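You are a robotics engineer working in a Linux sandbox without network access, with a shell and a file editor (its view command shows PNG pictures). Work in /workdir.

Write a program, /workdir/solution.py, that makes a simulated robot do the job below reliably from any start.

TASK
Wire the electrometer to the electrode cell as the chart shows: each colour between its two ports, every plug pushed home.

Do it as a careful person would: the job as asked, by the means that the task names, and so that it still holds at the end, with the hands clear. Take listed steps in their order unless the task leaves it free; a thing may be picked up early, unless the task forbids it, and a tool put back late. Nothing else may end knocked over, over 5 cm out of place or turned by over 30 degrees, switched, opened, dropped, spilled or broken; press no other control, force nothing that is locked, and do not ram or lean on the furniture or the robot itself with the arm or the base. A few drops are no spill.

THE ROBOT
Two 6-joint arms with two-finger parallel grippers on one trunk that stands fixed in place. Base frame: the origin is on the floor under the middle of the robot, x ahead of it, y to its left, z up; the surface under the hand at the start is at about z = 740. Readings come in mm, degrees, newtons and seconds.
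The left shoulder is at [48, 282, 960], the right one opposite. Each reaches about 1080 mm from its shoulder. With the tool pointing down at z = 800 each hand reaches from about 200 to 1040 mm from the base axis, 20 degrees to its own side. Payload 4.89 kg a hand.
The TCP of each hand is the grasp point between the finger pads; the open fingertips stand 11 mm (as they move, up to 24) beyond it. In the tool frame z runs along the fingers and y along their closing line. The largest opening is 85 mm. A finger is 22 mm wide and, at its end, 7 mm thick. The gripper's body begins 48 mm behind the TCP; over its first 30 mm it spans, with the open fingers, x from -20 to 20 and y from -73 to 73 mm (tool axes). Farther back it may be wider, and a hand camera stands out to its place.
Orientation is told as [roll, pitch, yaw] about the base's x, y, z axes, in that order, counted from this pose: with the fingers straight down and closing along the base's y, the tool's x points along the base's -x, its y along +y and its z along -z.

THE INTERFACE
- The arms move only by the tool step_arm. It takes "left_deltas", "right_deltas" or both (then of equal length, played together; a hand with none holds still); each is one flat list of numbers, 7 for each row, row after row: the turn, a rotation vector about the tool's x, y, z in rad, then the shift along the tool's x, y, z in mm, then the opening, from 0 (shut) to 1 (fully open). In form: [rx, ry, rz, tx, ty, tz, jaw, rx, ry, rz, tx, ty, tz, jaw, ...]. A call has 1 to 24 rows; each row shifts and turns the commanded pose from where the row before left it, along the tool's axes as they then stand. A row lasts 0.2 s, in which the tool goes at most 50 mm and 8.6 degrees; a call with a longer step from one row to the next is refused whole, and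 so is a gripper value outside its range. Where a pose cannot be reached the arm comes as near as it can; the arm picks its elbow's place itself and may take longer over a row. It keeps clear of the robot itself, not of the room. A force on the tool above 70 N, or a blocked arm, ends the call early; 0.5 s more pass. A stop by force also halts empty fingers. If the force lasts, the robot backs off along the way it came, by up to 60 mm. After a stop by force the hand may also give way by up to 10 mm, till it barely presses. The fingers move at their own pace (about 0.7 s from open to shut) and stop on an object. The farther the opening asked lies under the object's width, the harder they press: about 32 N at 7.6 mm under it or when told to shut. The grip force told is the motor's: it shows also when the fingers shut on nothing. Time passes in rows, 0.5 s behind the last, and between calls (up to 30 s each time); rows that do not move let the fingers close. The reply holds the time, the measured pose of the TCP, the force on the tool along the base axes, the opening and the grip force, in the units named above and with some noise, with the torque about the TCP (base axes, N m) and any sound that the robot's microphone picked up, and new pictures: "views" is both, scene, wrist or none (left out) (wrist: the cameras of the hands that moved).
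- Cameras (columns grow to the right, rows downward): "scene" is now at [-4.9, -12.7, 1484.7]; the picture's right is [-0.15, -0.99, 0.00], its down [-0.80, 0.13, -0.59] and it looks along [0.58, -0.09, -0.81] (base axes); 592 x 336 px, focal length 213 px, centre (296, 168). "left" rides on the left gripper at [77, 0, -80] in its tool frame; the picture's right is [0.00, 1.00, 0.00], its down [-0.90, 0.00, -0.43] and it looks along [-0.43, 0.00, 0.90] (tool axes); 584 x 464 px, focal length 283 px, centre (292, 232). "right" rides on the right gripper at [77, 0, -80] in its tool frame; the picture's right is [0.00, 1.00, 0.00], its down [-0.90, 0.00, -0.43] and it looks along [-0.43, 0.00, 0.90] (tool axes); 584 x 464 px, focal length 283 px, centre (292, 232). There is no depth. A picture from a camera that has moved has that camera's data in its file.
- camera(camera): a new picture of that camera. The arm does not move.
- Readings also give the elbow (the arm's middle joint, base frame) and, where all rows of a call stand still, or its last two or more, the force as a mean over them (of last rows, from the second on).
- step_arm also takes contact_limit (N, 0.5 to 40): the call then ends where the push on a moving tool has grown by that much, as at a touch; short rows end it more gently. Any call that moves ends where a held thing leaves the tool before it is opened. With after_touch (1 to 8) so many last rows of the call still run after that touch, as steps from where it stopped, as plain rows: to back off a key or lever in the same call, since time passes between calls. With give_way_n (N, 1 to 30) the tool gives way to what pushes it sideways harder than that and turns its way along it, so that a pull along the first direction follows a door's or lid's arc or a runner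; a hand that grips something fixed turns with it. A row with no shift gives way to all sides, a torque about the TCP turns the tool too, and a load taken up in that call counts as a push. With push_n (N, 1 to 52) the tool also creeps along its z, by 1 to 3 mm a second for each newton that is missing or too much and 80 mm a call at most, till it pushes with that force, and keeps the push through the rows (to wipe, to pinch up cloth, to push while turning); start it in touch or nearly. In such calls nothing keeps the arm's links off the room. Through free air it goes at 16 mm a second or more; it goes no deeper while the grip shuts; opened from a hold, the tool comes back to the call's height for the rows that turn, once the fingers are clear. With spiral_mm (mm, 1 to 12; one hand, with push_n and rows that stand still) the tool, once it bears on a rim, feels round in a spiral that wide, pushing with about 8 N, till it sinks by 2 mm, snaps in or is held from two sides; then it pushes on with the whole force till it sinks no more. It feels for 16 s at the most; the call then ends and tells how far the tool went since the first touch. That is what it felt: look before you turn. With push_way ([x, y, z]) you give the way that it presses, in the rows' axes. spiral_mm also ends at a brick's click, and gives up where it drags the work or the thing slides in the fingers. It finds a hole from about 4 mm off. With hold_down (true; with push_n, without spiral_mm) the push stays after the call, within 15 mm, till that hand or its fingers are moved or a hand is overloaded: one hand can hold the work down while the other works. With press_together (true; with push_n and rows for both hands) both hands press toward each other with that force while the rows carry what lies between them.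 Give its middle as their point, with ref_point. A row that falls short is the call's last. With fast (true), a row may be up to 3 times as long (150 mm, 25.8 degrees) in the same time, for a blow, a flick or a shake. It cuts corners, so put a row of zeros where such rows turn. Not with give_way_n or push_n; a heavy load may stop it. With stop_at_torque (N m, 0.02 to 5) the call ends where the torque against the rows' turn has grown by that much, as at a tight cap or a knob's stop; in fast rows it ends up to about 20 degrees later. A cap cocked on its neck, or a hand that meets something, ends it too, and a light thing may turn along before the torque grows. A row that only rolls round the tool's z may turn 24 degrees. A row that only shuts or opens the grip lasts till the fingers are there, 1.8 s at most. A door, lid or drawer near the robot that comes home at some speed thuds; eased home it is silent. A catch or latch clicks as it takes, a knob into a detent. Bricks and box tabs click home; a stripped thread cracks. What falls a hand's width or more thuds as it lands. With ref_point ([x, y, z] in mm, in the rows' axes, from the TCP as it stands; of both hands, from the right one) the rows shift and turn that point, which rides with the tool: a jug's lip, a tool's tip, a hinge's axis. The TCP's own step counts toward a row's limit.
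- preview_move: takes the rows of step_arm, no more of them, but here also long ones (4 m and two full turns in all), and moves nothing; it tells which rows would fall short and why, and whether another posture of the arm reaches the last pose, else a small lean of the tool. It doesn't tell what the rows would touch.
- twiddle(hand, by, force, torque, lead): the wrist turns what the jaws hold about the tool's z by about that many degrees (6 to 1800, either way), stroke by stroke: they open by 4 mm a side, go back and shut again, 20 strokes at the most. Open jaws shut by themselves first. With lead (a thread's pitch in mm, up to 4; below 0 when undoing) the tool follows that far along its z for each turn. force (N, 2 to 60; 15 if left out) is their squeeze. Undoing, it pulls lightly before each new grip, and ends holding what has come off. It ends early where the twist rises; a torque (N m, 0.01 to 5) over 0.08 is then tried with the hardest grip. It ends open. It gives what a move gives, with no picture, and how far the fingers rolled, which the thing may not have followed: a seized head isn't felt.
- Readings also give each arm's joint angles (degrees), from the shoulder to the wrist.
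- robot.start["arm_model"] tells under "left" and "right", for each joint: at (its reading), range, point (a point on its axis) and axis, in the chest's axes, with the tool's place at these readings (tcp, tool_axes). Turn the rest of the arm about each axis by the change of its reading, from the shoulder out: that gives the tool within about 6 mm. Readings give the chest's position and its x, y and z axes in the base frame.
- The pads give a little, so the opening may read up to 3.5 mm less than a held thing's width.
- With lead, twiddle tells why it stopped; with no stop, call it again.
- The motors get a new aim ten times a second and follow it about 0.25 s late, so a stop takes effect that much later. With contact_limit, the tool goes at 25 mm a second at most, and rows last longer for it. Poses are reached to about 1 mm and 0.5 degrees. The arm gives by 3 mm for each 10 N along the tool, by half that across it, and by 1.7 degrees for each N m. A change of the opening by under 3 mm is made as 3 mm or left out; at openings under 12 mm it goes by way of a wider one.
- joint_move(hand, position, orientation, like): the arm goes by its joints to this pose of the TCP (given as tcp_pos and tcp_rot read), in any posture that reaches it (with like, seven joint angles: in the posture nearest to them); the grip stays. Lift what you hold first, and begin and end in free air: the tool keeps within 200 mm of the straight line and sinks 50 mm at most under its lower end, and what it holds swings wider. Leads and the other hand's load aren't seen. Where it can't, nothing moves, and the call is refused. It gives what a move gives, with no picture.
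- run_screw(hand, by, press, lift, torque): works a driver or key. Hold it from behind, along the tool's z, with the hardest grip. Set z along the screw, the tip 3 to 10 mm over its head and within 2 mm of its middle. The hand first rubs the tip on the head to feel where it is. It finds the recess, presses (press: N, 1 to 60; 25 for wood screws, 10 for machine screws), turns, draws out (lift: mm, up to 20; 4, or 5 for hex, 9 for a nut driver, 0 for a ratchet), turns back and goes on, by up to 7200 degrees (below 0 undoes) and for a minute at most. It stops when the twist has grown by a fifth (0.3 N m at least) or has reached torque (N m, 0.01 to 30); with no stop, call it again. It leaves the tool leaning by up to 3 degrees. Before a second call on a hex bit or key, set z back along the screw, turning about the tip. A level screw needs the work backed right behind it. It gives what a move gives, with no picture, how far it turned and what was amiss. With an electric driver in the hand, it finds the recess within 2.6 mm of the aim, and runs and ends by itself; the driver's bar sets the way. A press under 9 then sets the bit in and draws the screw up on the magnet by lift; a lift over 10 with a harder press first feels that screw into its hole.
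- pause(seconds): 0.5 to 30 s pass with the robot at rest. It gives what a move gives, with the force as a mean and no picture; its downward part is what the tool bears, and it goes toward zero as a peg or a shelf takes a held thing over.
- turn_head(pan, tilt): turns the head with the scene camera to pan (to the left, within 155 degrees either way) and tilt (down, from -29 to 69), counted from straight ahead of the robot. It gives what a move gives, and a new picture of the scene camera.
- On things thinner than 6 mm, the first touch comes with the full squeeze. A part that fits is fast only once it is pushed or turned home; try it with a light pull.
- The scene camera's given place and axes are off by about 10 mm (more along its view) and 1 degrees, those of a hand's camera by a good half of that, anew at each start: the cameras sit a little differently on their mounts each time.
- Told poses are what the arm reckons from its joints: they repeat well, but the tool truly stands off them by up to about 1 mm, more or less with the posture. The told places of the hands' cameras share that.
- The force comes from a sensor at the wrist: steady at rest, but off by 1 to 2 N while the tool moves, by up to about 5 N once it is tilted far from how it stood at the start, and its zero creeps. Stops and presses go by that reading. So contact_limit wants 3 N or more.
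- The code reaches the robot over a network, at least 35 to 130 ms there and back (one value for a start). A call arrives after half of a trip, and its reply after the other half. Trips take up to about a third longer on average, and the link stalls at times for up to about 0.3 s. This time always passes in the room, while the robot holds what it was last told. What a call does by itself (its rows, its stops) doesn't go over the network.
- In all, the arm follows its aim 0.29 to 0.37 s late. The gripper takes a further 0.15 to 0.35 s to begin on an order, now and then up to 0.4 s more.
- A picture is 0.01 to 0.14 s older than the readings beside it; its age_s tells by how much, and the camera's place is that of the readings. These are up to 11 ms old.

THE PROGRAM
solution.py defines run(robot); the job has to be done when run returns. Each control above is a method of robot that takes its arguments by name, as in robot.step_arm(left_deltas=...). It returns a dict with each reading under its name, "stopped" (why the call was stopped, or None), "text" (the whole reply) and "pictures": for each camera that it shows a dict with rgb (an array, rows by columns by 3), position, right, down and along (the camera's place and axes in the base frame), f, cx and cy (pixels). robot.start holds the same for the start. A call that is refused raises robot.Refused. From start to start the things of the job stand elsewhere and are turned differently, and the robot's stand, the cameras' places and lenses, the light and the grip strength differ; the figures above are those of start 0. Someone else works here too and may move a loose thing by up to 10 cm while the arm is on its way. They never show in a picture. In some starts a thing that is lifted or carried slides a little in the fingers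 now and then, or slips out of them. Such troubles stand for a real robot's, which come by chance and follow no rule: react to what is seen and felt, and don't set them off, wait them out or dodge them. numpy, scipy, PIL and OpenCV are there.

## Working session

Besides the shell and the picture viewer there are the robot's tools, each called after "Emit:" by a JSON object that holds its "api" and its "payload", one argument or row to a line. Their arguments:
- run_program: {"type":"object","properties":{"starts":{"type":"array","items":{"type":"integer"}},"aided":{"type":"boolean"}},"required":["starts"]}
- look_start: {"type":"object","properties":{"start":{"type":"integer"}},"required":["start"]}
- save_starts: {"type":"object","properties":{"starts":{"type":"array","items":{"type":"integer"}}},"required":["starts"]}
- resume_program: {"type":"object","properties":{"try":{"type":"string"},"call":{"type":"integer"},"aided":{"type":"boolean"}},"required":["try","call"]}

Start 0 reads:
t: 0.0
left_tcp_pos: [502.8, 248.0, 1077.3]
left_tcp_rot: [0.0, 0.0, 0.0]
left_wrist_force: [0.0, 0.0, 0.0]
left_ft_torque: [0.0, 0.0, 0.0]
left_grip_width: 85.3
left_grasp_force: 0.2
left_joint angles: [4.9, -4.2, 0.0, 103.6, 99.5, 90.0, 4.9]
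left_elbow: [29.1, 416.0, 1383.8]
right_tcp_pos: [536.3, -163.4, 1054.0]
right_tcp_rot: [0.1, 0.0, 0.0]
right_wrist_force: [0.0, 0.0, 0.0]
right_ft_torque: [0.0, 0.0, 0.0]
right_grip_width: 85.3
right_grasp_force: 0.0
right_joint angles: [13.9, 5.6, 0.0, 97.2, 102.9, 89.9, 14.0]
right_elbow: [99.0, -403.0, 1383.0]
chest position: [0.0, -0.1, 959.9]
chest axes: [[1.0, 0.0002, 0.0], [-0.0002, 1.0, 0.0], [0.0, 0.0, 1.0]]
head pan, tilt: [-8.9, 54.0]
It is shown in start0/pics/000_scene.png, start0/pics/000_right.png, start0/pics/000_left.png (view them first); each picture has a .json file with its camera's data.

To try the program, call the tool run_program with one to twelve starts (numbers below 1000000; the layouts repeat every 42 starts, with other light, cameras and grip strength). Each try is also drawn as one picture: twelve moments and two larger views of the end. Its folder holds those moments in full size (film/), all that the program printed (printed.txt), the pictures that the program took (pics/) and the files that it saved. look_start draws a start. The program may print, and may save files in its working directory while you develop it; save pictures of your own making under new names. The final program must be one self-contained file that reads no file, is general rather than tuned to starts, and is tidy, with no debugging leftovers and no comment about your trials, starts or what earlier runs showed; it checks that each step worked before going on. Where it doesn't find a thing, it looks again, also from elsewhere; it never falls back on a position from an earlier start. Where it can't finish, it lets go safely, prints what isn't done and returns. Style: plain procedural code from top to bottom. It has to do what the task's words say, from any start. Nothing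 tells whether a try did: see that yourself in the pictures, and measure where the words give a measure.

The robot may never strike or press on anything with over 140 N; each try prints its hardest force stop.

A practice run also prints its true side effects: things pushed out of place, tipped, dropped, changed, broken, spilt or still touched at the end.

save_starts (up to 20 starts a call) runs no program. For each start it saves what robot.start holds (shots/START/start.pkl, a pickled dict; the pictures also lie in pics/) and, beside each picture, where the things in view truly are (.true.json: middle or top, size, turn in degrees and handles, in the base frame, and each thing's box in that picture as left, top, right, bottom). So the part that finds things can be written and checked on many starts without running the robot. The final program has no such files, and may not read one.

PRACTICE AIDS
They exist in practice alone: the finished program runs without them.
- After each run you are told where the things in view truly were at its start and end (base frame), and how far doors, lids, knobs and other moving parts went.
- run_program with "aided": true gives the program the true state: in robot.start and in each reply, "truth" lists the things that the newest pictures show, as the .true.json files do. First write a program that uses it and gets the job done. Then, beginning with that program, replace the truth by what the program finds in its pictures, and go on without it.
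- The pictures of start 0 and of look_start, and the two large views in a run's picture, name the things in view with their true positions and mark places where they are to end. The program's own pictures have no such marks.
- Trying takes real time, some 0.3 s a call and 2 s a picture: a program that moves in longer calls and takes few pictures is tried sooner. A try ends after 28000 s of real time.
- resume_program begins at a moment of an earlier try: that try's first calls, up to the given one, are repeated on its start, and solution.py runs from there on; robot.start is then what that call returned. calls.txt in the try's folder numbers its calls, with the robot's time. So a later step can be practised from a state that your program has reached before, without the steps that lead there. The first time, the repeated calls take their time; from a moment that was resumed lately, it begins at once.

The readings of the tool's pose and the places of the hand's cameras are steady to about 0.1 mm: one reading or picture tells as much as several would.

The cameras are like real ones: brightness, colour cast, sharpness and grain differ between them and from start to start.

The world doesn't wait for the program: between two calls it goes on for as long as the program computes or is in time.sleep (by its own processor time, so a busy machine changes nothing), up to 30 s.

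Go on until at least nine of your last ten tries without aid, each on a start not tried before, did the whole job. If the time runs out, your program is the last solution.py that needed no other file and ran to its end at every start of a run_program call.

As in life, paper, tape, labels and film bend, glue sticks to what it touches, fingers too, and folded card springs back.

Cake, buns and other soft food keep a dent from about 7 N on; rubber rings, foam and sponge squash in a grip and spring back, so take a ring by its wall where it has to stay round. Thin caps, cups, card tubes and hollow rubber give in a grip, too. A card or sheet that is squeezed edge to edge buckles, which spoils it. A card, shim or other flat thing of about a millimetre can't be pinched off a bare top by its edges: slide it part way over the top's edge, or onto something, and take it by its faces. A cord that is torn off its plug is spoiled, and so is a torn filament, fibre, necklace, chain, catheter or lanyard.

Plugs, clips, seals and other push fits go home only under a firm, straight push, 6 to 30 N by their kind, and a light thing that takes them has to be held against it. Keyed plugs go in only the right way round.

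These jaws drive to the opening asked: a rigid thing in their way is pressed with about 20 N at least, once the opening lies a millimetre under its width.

```bash
cd /workdir; ls -laR . | head -50; nproc; free -g; python3 -V; pip list 2>/dev/null
```

```text
.:
total 16
drwxr-xr-x  4 agent agent 4096 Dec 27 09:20 .
drwxr-xr-x 22 root  root  4096 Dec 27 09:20 ..
drwxr-xr-x  2 agent agent 4096 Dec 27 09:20 pics
drwxr-xr-x  3 agent agent 4096 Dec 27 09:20 start0

./pics:
total 8
drwxr-xr-x 2 agent agent 4096 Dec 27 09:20 .
drwxr-xr-x 4 agent agent 4096 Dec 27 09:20 ..

./start0:
total 12
drwxr-xr-x 3 agent agent 4096 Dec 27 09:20 .
drwxr-xr-x 4 agent agent 4096 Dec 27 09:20 ..
drwxr-xr-x 2 agent agent 4096 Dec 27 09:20 pics

./start0/pics:
total 1108
drwxr-xr-x 2 agent agent   4096 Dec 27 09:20 .
drwxr-xr-x 3 agent agent   4096 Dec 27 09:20 ..
-rw-r--r-- 1 agent agent    191 Jan  1  1970 000_left.json
-rw-r--r-- 1 agent agent 382890 Jan  1  1970 000_left.png
-rw-r--r-- 1 agent agent    194 Jan  1  1970 000_right.json
-rw-r--r-- 1 agent agent 377916 Jan  1  1970 000_right.png
-rw-r--r-- 1 agent agent    196 Jan  1  1970 000_scene.json
-rw-r--r-- 1 agent agent 345894 Jan  1  1970 000_scene.png
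2
               total        used        free      shared  buff/cache   available
Mem:               3           0           3           0           0           3
Swap:              0           0           0
Python 3.13.15
```

View /workdir/start0/pics/000_scene.png

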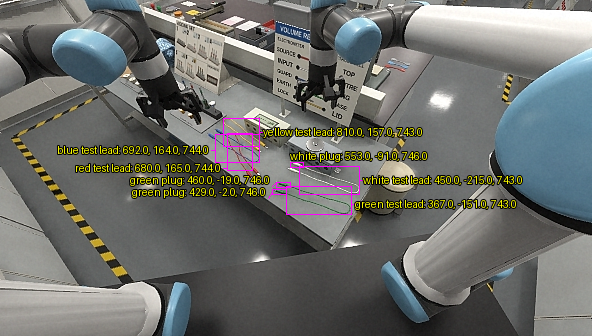

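View /workdir/start0/pics/000_right.png

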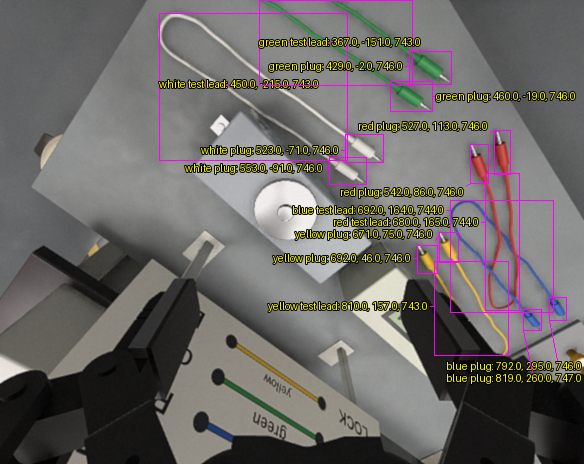

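View /workdir/start0/pics/000_left.png

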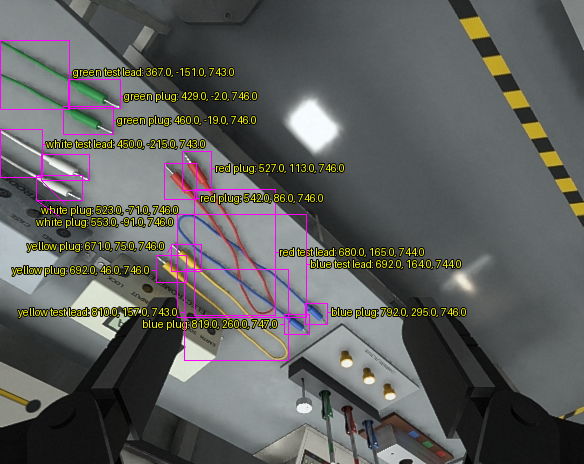

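Emit:
{"api": "save_starts", "payload": {
  "starts": [0,1,2,3,4,5,6,7,8,9,10,11]
}}

```text
shots/0: start.pkl, pics/000_scene.true.json, pics/000_right.true.json, pics/000_left.true.json
shots/1: start.pkl, pics/000_scene.true.json, pics/000_right.true.json, pics/000_left.true.json
shots/2: start.pkl, pics/000_scene.true.json, pics/000_right.true.json, pics/000_left.true.json
shots/3: start.pkl, pics/000_scene.true.json, pics/000_right.true.json, pics/000_left.true.json
shots/4: start.pkl, pics/000_scene.true.json, pics/000_right.true.json, pics/000_left.true.json
shots/5: start.pkl, pics/000_scene.true.json, pics/000_right.true.json, pics/000_left.true.json
shots/6: start.pkl, pics/000_scene.true.json, pics/000_right.true.json, pics/000_left.true.json
shots/7: start.pkl, pics/000_scene.true.json, pics/000_right.true.json, pics/000_left.true.json
shots/8: start.pkl, pics/000_scene.true.json, pics/000_right.true.json, pics/000_left.true.json
shots/9: start.pkl, pics/000_scene.true.json, pics/000_right.true.json, pics/000_left.true.json
shots/10: start.pkl, pics/000_scene.true.json, pics/000_right.true.json, pics/000_left.true.json
shots/11: start.pkl, pics/000_scene.true.json, pics/000_right.true.json, pics/000_left.true.json
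```

```bash
cd /workdir; cat start0/pics/*.json; python3 -c "
import numpy, scipy, PIL, cv2; print(numpy.__version__, scipy.__version__, PIL.__version__, cv2.__version__)"; python3 -c "import matplotlib" ; python3 -c "import torch"; python3 -c "import sklearn"; fc-list | head; find / -name "*.ttf" -o -name "*.otf" 2>/dev/null | head -20; which gcc g++ cc
```

```text
{"position": [424.9, 248.7, 1157.2], "right": [-0.001, 1.0, -0.0011], "down": [0.903, 0.0014, 0.4296], "along": [0.4296, -0.0006, -0.903], "f": 283.1, "cx": 292.0, "cy": 232.0, "age_s": 0.13}{"position": [459.4, -163.6, 1134.3], "right": [-0.0004, 1.0, 0.0003], "down": [0.9027, 0.0002, 0.4304], "along": [0.4304, 0.0004, -0.9027], "f": 283.1, "cx": 292.0, "cy": 232.0, "age_s": 0.111}{"position": [-4.9, -12.7, 1484.7], "right": [-0.1549, -0.9879, 0.0], "down": [-0.7988, 0.1253, -0.5884], "along": [0.5813, -0.0912, -0.8086], "f": 213.1, "cx": 296.0, "cy": 168.0, "age_s": 0.124}2.3.5 1.16.1 12.3.0 4.12.0
  File "<string>", line 1, in <module>
    import matplotlib
ModuleNotFoundError: No module named 'matplotlib'
Traceback (most recent call last):
  File "<string>", line 1, in <module>
    import torch
ModuleNotFoundError: No module named 'torch'
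Traceback (most recent call last):
  File "<string>", line 1, in <module>
    import sklearn
ModuleNotFoundError: No module named 'sklearn'
bash: fc-list: command not found
which: no gcc in (/usr/local/sbin:/usr/local/bin:/usr/sbin:/usr/bin:/sbin:/bin)
which: no g++ in (/usr/local/sbin:/usr/local/bin:/usr/sbin:/usr/bin:/sbin:/bin)
which: no cc in (/usr/local/sbin:/usr/local/bin:/usr/sbin:/usr/bin:/sbin:/bin)
```

```bash
cd /workdir; ls shots/0 shots/0/pics; cat shots/0/pics/000_scene.true.json; echo; cat shots/0/pics/000_right.true.json; echo; python3 -c "
import pickle
d=pickle.load(open('shots/0/start.pkl','rb'))
for k,v in d.items():
    if k=='pictures':
        for c,p in v.items(): print(c,{kk:(vv.shape if kk=='rgb' else vv) for kk,vv in p.items()})
    else: print(k,repr(v))
"
```

```text
shots/0:
pics
start.pkl

shots/0/pics:
000_left.json
000_left.png
000_left.true.json
000_right.json
000_right.png
000_right.true.json
000_scene.json
000_scene.png
000_scene.true.json
{"time_s": 0.0, "things": [{"name": "red test lead", "centre": [680.0, 165.0, 744.0], "corners": [[795.0, 190.0, 742.0], [783.0, 215.0, 742.0], [552.0, 126.0, 746.0], [566.0, 103.0, 746.0]], "top_z": 747.0, "box": [227, 133, 252, 170]}, {"name": "red plug", "centre": [542.0, 86.0, 746.0], "size": [13.0, 13.0, 62.0], "yaw": -62.0, "tilt": 90, "foot_top_z": [740.0, 753.0]}, {"name": "red plug", "centre": [527.0, 113.0, 746.0], "size": [13.0, 13.0, 62.0], "yaw": -89.0, "tilt": 90, "foot_top_z": [740.0, 753.0]}, {"name": "white test lead", "centre": [450.0, -215.0, 743.0], "corners": [[399.0, -322.0, 742.0], [537.0, -115.0, 746.0], [507.0, -96.0, 746.0], [376.0, -305.0, 742.0]], "top_z": 746.0, "box": [299, 166, 359, 194]}, {"name": "white plug", "centre": [523.0, -71.0, 746.0], "size": [13.0, 13.0, 62.0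], "yaw": 136.0, "tilt": 90, "foot_top_z": [740.0, 753.0]}, {"name": "white plug", "centre": [553.0, -91.0, 746.0], "size": [13.0, 13.0, 62.0], "yaw": -18.0, "tilt": 90, "foot_top_z": [740.0, 753.0], "box": [290, 162, 303, 167]}, {"name": "blue test lead", "centre": [692.0, 164.0, 744.0], "corners": [[616.0, 70.0, 742.0], [798.0, 240.0, 746.0], [771.0, 275.0, 746.0], [598.0, 90.0, 742.0]], "top_z": 747.0, "box": [215, 134, 259, 162]}, {"name": "blue plug", "centre": [792.0, 295.0, 746.0], "size": [13.0, 13.0, 62.0], "yaw": 22.0, "tilt": 90, "foot_top_z": [740.0, 753.0]}, {"name": "blue plug", "centre": [819.0, 260.0, 747.0], "size": [13.0, 13.0, 62.0], "yaw": 143.0, "tilt": 90, "foot_top_z": [740.0, 753.0]}, {"name": "green test lead", "centre": [367.0, -151.0, 743.0], "corners": [[323.0, -261.0, 742.0], [446.0, -45.0, 746.0], [415.0, -27.0, 746.0], [299.0, -246.0, 742.0]], "top_z": 746.0, "box": [286, 186, 351, 214]}, {"name": "green plug", "centre": [429.0, -2.0, 746.0], "size": [13.0, 13.0, 62.0], "yaw": 140.0, "tilt": 90, "foot_top_z": [740.0, 753.0], "box": [272, 189, 286, 194]}, {"name": "green plug", "centre": [460.0, -19.0, 746.0], "size": [13.0, 13.0, 62.0], "yaw": 28.0, "tilt": 90, "foot_top_z": [740.0, 753.0], "box": [276, 182, 290, 187]}, {"name": "yellow test lead", "centre": [810.0, 157.0, 743.0], "corners": [[915.0, 220.0, 742.0], [899.0, 240.0, 742.0], [694.0, 92.0, 746.0], [715.0, 63.0, 746.0]], "top_z": 746.0, "box": [223, 118, 259, 146]}, {"name": "yellow plug", "centre": [692.0, 46.0, 746.0], "size": [13.0, 13.0, 62.0], "yaw": 151.0, "tilt": 90, "foot_top_z": [740.0, 753.0]}, {"name": "yellow plug", "centre": [671.0, 75.0, 746.0], "size": [13.0, 13.0, 62.0], "yaw": 137.0, "tilt": 90, "foot_top_z": [740.0, 753.0]}]}
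{"time_s": 0.0, "things": [{"name": "red test lead", "centre": [680.0, 165.0, 744.0], "corners": [[795.0, 190.0, 742.0], [783.0, 215.0, 742.0], [552.0, 126.0, 746.0], [566.0, 103.0, 746.0]], "top_z": 747.0, "box": [485, 173, 519, 310]}, {"name": "red plug", "centre": [542.0, 86.0, 746.0], "size": [13.0, 13.0, 62.0], "yaw": -62.0, "tilt": 90, "foot_top_z": [740.0, 753.0], "box": [470, 144, 488, 183]}, {"name": "red plug", "centre": [527.0, 113.0, 746.0], "size": [13.0, 13.0, 62.0], "yaw": -89.0, "tilt": 90, "foot_top_z": [740.0, 753.0], "box": [494, 130, 510, 174]}, {"name": "white test lead", "centre": [450.0, -215.0, 743.0], "corners": [[399.0, -322.0, 742.0], [537.0, -115.0, 746.0], [507.0, -96.0, 746.0], [376.0, -305.0, 742.0]], "top_z": 746.0, "box": [159, 13, 347, 160]}, {"name": "white plug", "centre": [523.0, -71.0, 746.0], "size": [13.0, 13.0, 62.0], "yaw": 136.0, "tilt": 90, "foot_top_z": [740.0, 753.0], "box": [345, 134, 383, 162]}, {"name": "white plug", "centre": [553.0, -91.0, 746.0], "size": [13.0, 13.0, 62.0], "yaw": -18.0, "tilt": 90, "foot_top_z": [740.0, 753.0], "box": [329, 157, 366, 184]}, {"name": "blue test lead", "centre": [692.0, 164.0, 744.0], "corners": [[616.0, 70.0, 742.0], [798.0, 240.0, 746.0], [771.0, 275.0, 746.0], [598.0, 90.0, 742.0]], "top_z": 747.0, "box": [450, 200, 553, 312]}, {"name": "blue plug", "centre": [792.0, 295.0, 746.0], "size": [13.0, 13.0, 62.0], "yaw": 22.0, "tilt": 90, "foot_top_z": [740.0, 753.0], "box": [549, 297, 566, 320]}, {"name": "blue plug", "centre": [819.0, 260.0, 747.0], "size": [13.0, 13.0, 62.0], "yaw": 143.0, "tilt": 90, "foot_top_z": [740.0, 753.0], "box": [523, 309, 541, 330]}, {"name": "green test lead", "centre": [367.0, -151.0, 743.0], "corners": [[323.0, -261.0, 742.0], [446.0, -45.0, 746.0], [415.0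, -27.0, 746.0], [299.0, -246.0, 742.0]], "top_z": 746.0, "box": [259, 0, 412, 85]}, {"name": "green plug", "centre": [429.0, -2.0, 746.0], "size": [13.0, 13.0, 62.0], "yaw": 140.0, "tilt": 90, "foot_top_z": [740.0, 753.0], "box": [409, 51, 451, 84]}, {"name": "green plug", "centre": [460.0, -19.0, 746.0], "size": [13.0, 13.0, 62.0], "yaw": 28.0, "tilt": 90, "foot_top_z": [740.0, 753.0], "box": [390, 81, 432, 111]}, {"name": "yellow test lead", "centre": [810.0, 157.0, 743.0], "corners": [[915.0, 220.0, 742.0], [899.0, 240.0, 742.0], [694.0, 92.0, 746.0], [715.0, 63.0, 746.0]], "top_z": 746.0, "box": [434, 261, 508, 355]}, {"name": "yellow plug", "centre": [692.0, 46.0, 746.0], "size": [13.0, 13.0, 62.0], "yaw": 151.0, "tilt": 90, "foot_top_z": [740.0, 753.0], "box": [417, 245, 437, 273]}, {"name": "yellow plug", "centre": [671.0, 75.0, 746.0], "size": [13.0, 13.0, 62.0], "yaw": 137.0, "tilt": 90, "foot_top_z": [740.0, 753.0], "box": [439, 232, 458, 262]}]}
stopped None
text 't: 0.0\nleft_tcp_pos: [502.8, 248.0, 1077.3]\nleft_tcp_rot: [0.0, 0.0, 0.0]\nleft_wrist_force: [0.0, 0.0, 0.0]\nleft_ft_torque: [0.0, 0.0, 0.0]\nleft_grip_width: 85.3\nleft_grasp_force: 0.2\nleft_joint angles: [4.9, -4.2, 0.0, 103.6, 99.5, 90.0, 4.9]\nleft_elbow: [29.1, 416.0, 1383.8]\nright_tcp_pos: [536.3, -163.4, 1054.0]\nright_tcp_rot: [0.1, 0.0, 0.0]\nright_wrist_force: [0.0, 0.0, 0.0]\nright_ft_torque: [0.0, 0.0, 0.0]\nright_grip_width: 85.3\nright_grasp_force: 0.0\nright_joint angles: [13.9, 5.6, 0.0, 97.2, 102.9, 89.9, 14.0]\nright_elbow: [99.0, -403.0, 1383.0]\nchest position: [0.0, -0.1, 959.9]\nchest axes: [[1.0, 0.0002, 0.0], [-0.0002, 1.0, 0.0], [0.0, 0.0, 1.0]]\nhead pan, tilt: [-8.9, 54.0]'
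t 0.0
left_tcp_pos [502.8, 248.0, 1077.3]
left_tcp_rot [0.0, 0.0, 0.0]
left_wrist_force [0.0, 0.0, 0.0]
left_ft_torque [0.0, 0.0, 0.0]
left_grip_width 85.3
left_grasp_force 0.2
left_joint angles [4.9, -4.2, 0.0, 103.6, 99.5, 90.0, 4.9]
left_elbow [29.1, 416.0, 1383.8]
right_tcp_pos [536.3, -163.4, 1054.0]
right_tcp_rot [0.1, 0.0, 0.0]
right_wrist_force [0.0, 0.0, 0.0]
right_ft_torque [0.0, 0.0, 0.0]
right_grip_width 85.3
right_grasp_force 0.0
right_joint angles [13.9, 5.6, 0.0, 97.2, 102.9, 89.9, 14.0]
right_elbow [99.0, -403.0, 1383.0]
chest position [0.0, -0.1, 959.9]
chest axes [[1.0, 0.0002, 0.0], [-0.0002, 1.0, 0.0], [0.0, 0.0, 1.0]]
head pan, tilt [-8.9, 54.0]
scene {'position': array([  -4.9,  -12.7, 1484.7]), 'right': array([-0.1549, -0.9879,  0.    ]), 'down': array([-0.7988,  0.1253, -0.5884]), 'along': array([ 0.5813, -0.0912, -0.8086]), 'f': 213.1, 'cx': 296.0, 'cy': 168.0, 'age_s': 0.124, 'rgb': (336, 592, 3)}
right {'position': array([ 459.4, -163.6, 1134.3]), 'right': array([-4.e-04,  1.e+00,  3.e-04]), 'down': array([9.027e-01, 2.000e-04, 4.304e-01]), 'along': array([ 4.304e-01,  4.000e-04, -9.027e-01]), 'f': 283.1, 'cx': 292.0, 'cy': 232.0, 'age_s': 0.111, 'rgb': (464, 584, 3)}
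left {'position': array([ 424.9,  248.7, 1157.2]), 'right': array([-0.001 ,  1.    , -0.0011]), 'down': array([0.903 , 0.0014, 0.4296]), 'along': array([ 4.296e-01, -6.000e-04, -9.030e-01]), 'f': 283.1, 'cx': 292.0, 'cy': 232.0, 'age_s': 0.13, 'rgb': (464, 584, 3)}
arm_model {'left': {'at': [4.85, -4.16, 0.0, 103.63, 99.46, 90.01, 4.86], 'range': [[-170.0, 170.0], [-95.0, 112.0], [0.0, 0.0], [2.0, 164.0], [-66.0, 273.0], [-170.0, 170.0], [-175.0, 175.0]], 'point': [[60.0, 420.0, 0.0], [48.3, 282.5, 0.0], [48.3, 282.5, 0.0], [28.7, 415.6, 423.9], [414.0, 382.9, 359.4], [403.2, 256.4, 359.4], [502.9, 247.9, 259.3]], 'axis': [[0.0, 0.0, -1.0], [0.0846, 0.9964, 0.0], [0.0, 0.0, 0.0], [0.0846, 0.9964, 0.0], [-0.0846, -0.9964, 0.0], [0.9964, -0.0846, -0.0003], [0.0003, -0.0001, 1.0]], 'slides': [False, False, False, False, False, False, False], 'tcp': [502.8, 247.9, 117.3], 'tool_axes': [[-1.0, -0.0001, 0.0003], [-0.0001, 1.0, 0.0001], [-0.0003, 0.0001, -1.0]]}, 'right': {'at': [13.93, 5.6, 0.0, 97.21, 102.85, 89.92, 13.96], 'range': [[-170.0, 170.0], [-95.0, 112.0], [0.0, 0.0], [2.0, 164.0], [-66.0, 273.0], [-170.0, 170.0], [-175.0, 175.0]], 'point': [[60.0, -420.0, 0.0], [26.8, -286.1, 0.0], [26.8, -286.1, 0.0], [98.5, -403.2, 423.0], [469.6, -311.2, 336.1], [439.0, -187.9, 336.1], [536.1, -163.7, 236.2]], 'axis': [[0.0, 0.0, 1.0], [-0.2407, 0.9706, 0.0], [0.0, 0.0, 0.0], [-0.2407, 0.9706, 0.0], [0.2407, -0.9706, 0.0], [-0.9706, -0.2407, -0.0009], [0.0005, 0.0015, -1.0]], 'slides': [False, False, False, False, False, False, False], 'tcp': [536.2, -163.5, 94.1], 'tool_axes': [[-1.0, 0.0005, -0.0005], [0.0005, 1.0, 0.0015], [0.0005, 0.0015, -1.0]]}}
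```

```bash
cd /workdir; mkdir -p v; cat > mont.py <<'E'
import sys, numpy as np, cv2
def mont(files,out,cols=2,scale=1.0):
    ims=[cv2.imread(f) if isinstance(f,str) else f for f in files]
    ims=[cv2.resize(i,None,fx=scale,fy=scale,interpolation=cv2.INTER_CUBIC if scale>=1 else cv2.INTER_AREA) for i in ims]
    h=max(i.shape[0] for i in ims); w=max(i.shape[1] for i in ims)
    rows=(len(ims)+cols-1)//cols
    M=np.zeros((rows*h,cols*w,3),np.uint8)
    for k,i in enumerate(ims):
        M[k//cols*h:k//cols*h+i.shape[0],k%cols*w:k%cols*w+i.shape[1]]=i
    cv2.imwrite(out,M)
if __name__=='__main__':
    mont(sys.argv[4:],sys.argv[1],int(sys.argv[2]),float(sys.argv[3]))
E
python3 mont.py v/a.png 3 1 shots/{0,1,2,3,4,5,6,7,8,9,10,11}/pics/000_scene.png; python3 mont.py v/b.png 1 3 shots/0/pics/000_scene.png
```

```text
(no output)
```

View /workdir/v/a.png

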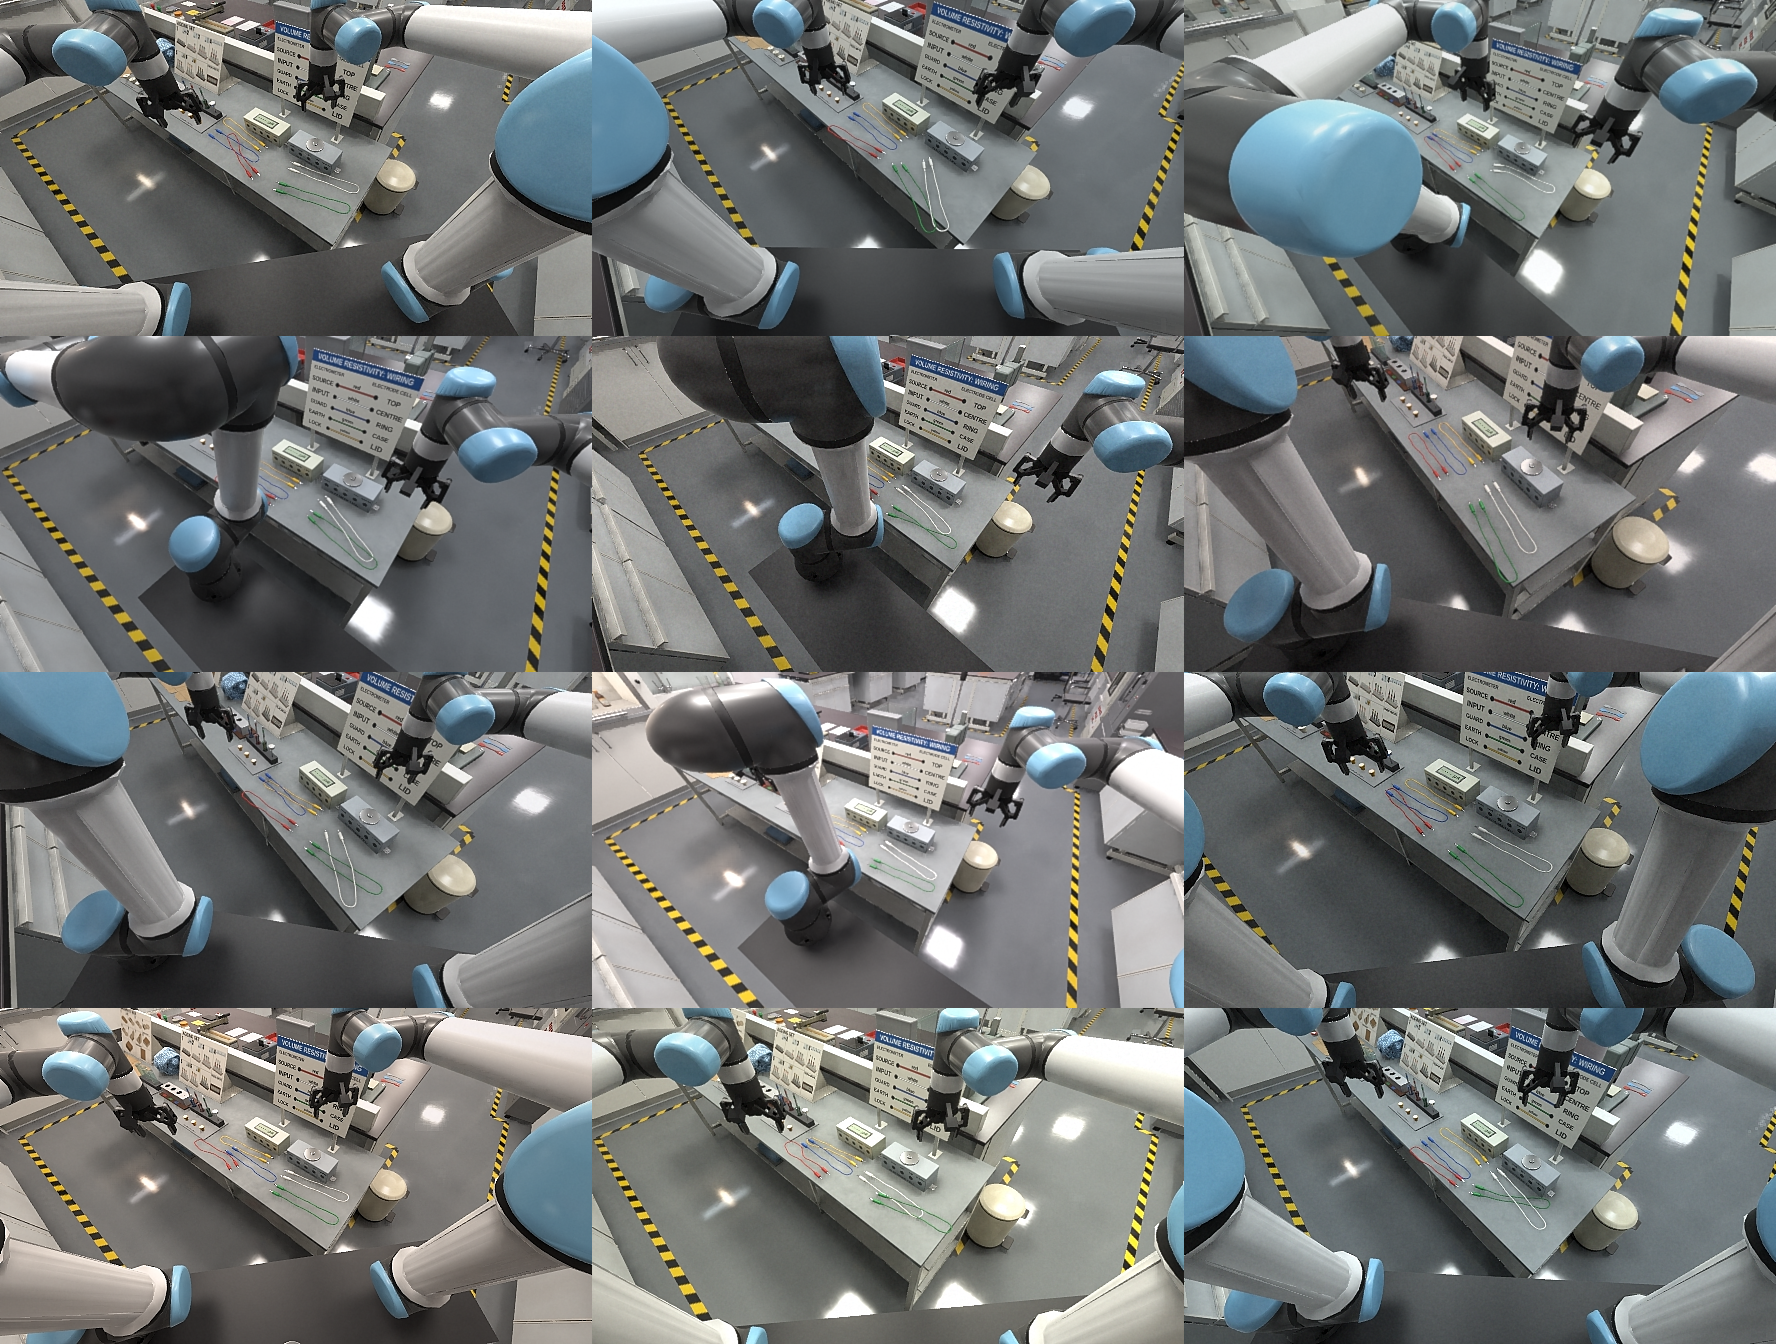

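View /workdir/v/b.png

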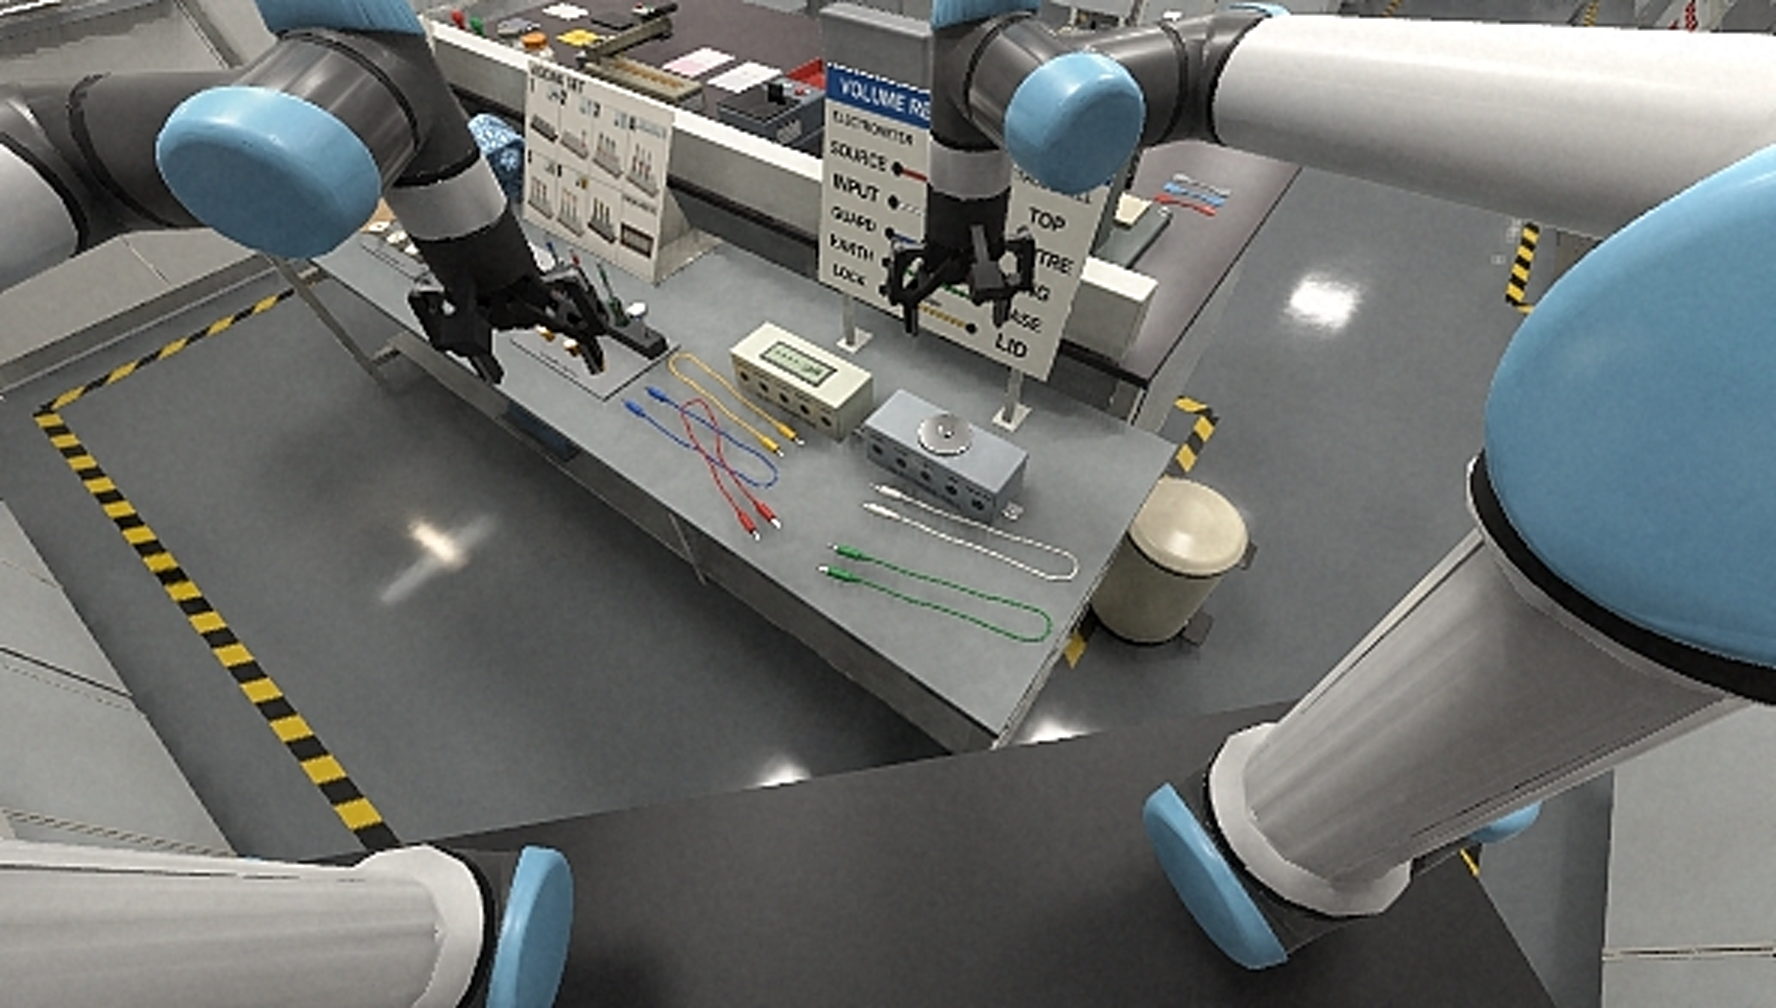

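```bash
cd /workdir; python3 mont.py v/a.png 3 1 shots/{0,1,2,3,4,5}/pics/000_{left,right}.png;  python3 mont.py v/b.png 3 1 shots/{6,7,8,9,10,11}/pics/000_{left,right}.png; python3 -c "
import pickle
for s in range(12):
    d=pickle.load(open(f'shots/{s}/start.pkl','rb'))
    print(s,d['left_tcp_pos'],d['left_tcp_rot'],d['right_tcp_pos'],d['right_tcp_rot'],d['chest position'],d['head pan, tilt'],d['pictures']['scene']['f'],d['pictures']['left']['f'],d['pictures']['left']['rgb'].shape,d['pictures']['scene']['rgb'].shape)
"
```

```text
0 [502.8, 248.0, 1077.3] [0.0, 0.0, 0.0] [536.3, -163.4, 1054.0] [0.1, 0.0, 0.0] [0.0, -0.1, 959.9] [-8.9, 54.0] 213.1 283.1 (464, 584, 3) (336, 592, 3)
1 [586.5, 210.2, 1038.9] [-0.1, 0.0, 0.0] [486.7, -277.4, 1076.4] [0.2, 0.1, 0.1] [-0.0, 0.1, 959.9] [0.4, 56.0] 211.8 283.1 (464, 584, 3) (336, 592, 3)
2 [429.5, 442.6, 1118.5] [-0.1, 0.1, 0.0] [469.1, 68.3, 1107.0] [0.1, 0.2, -0.1] [0.1, -0.1, 959.9] [39.6, 50.5] 204.8 283.1 (464, 584, 3) (336, 592, 3)
3 [171.4, 811.2, 1062.1] [0.0, 0.0, 0.0] [466.8, 83.0, 1024.9] [0.0, 0.0, 0.0] [0.0, 0.0, 960.1] [36.5, 50.8] 238.9 283.1 (464, 584, 3) (336, 592, 3)
4 [442.2, 665.7, 1066.2] [0.0, 0.0, 0.0] [560.2, 16.8, 1023.0] [0.0, -0.1, 0.0] [-0.1, 0.1, 960.0] [41.9, 51.9] 218.9 283.1 (464, 584, 3) (336, 592, 3)
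5 [641.8, 473.5, 1044.0] [0.0, 0.0, 0.0] [557.6, -55.4, 1030.4] [0.1, 0.0, 0.1] [-0.1, -0.0, 960.1] [10.5, 53.3] 265.1 283.1 (464, 584, 3) (336, 592, 3)
6 [645.5, 377.8, 1040.6] [0.0, 0.0, 0.0] [574.4, -195.2, 1013.8] [0.0, 0.0, 0.0] [-0.1, 0.1, 960.0] [9.0, 56.1] 226.9 283.1 (464, 584, 3) (336, 592, 3)
7 [350.9, 887.8, 1015.7] [-0.1, 0.0, 0.0] [558.9, 48.6, 1074.8] [0.0, -0.1, 0.0] [0.2, 0.1, 959.8] [32.1, 48.3] 205.9 283.1 (464, 584, 3) (336, 592, 3)
8 [609.4, 241.9, 1045.3] [0.0, 0.0, 0.0] [683.5, -292.1, 1030.9] [0.1, 0.0, 0.1] [0.0, -0.1, 960.1] [-5.3, 52.3] 267.5 283.1 (464, 584, 3) (336, 592, 3)
9 [534.2, 345.3, 1049.8] [0.0, 0.0, 0.0] [521.9, -204.2, 1078.6] [0.1, -0.1, 0.1] [0.2, -0.0, 960.0] [-7.6, 53.4] 203.7 283.1 (464, 584, 3) (336, 592, 3)
10 [579.0, 295.2, 1075.1] [0.0, 0.0, -0.1] [531.0, -178.8, 1057.6] [0.0, 0.1, 0.0] [0.0, -0.2, 959.9] [-4.6, 49.1] 246.7 283.1 (464, 584, 3) (336, 592, 3)
11 [560.7, 359.7, 1113.1] [0.0, 0.0, 0.0] [542.0, -143.7, 1120.4] [0.0, -0.2, 0.0] [-0.1, -0.1, 959.9] [2.3, 52.1] 228.4 283.1 (464, 584, 3) (336, 592, 3)
```

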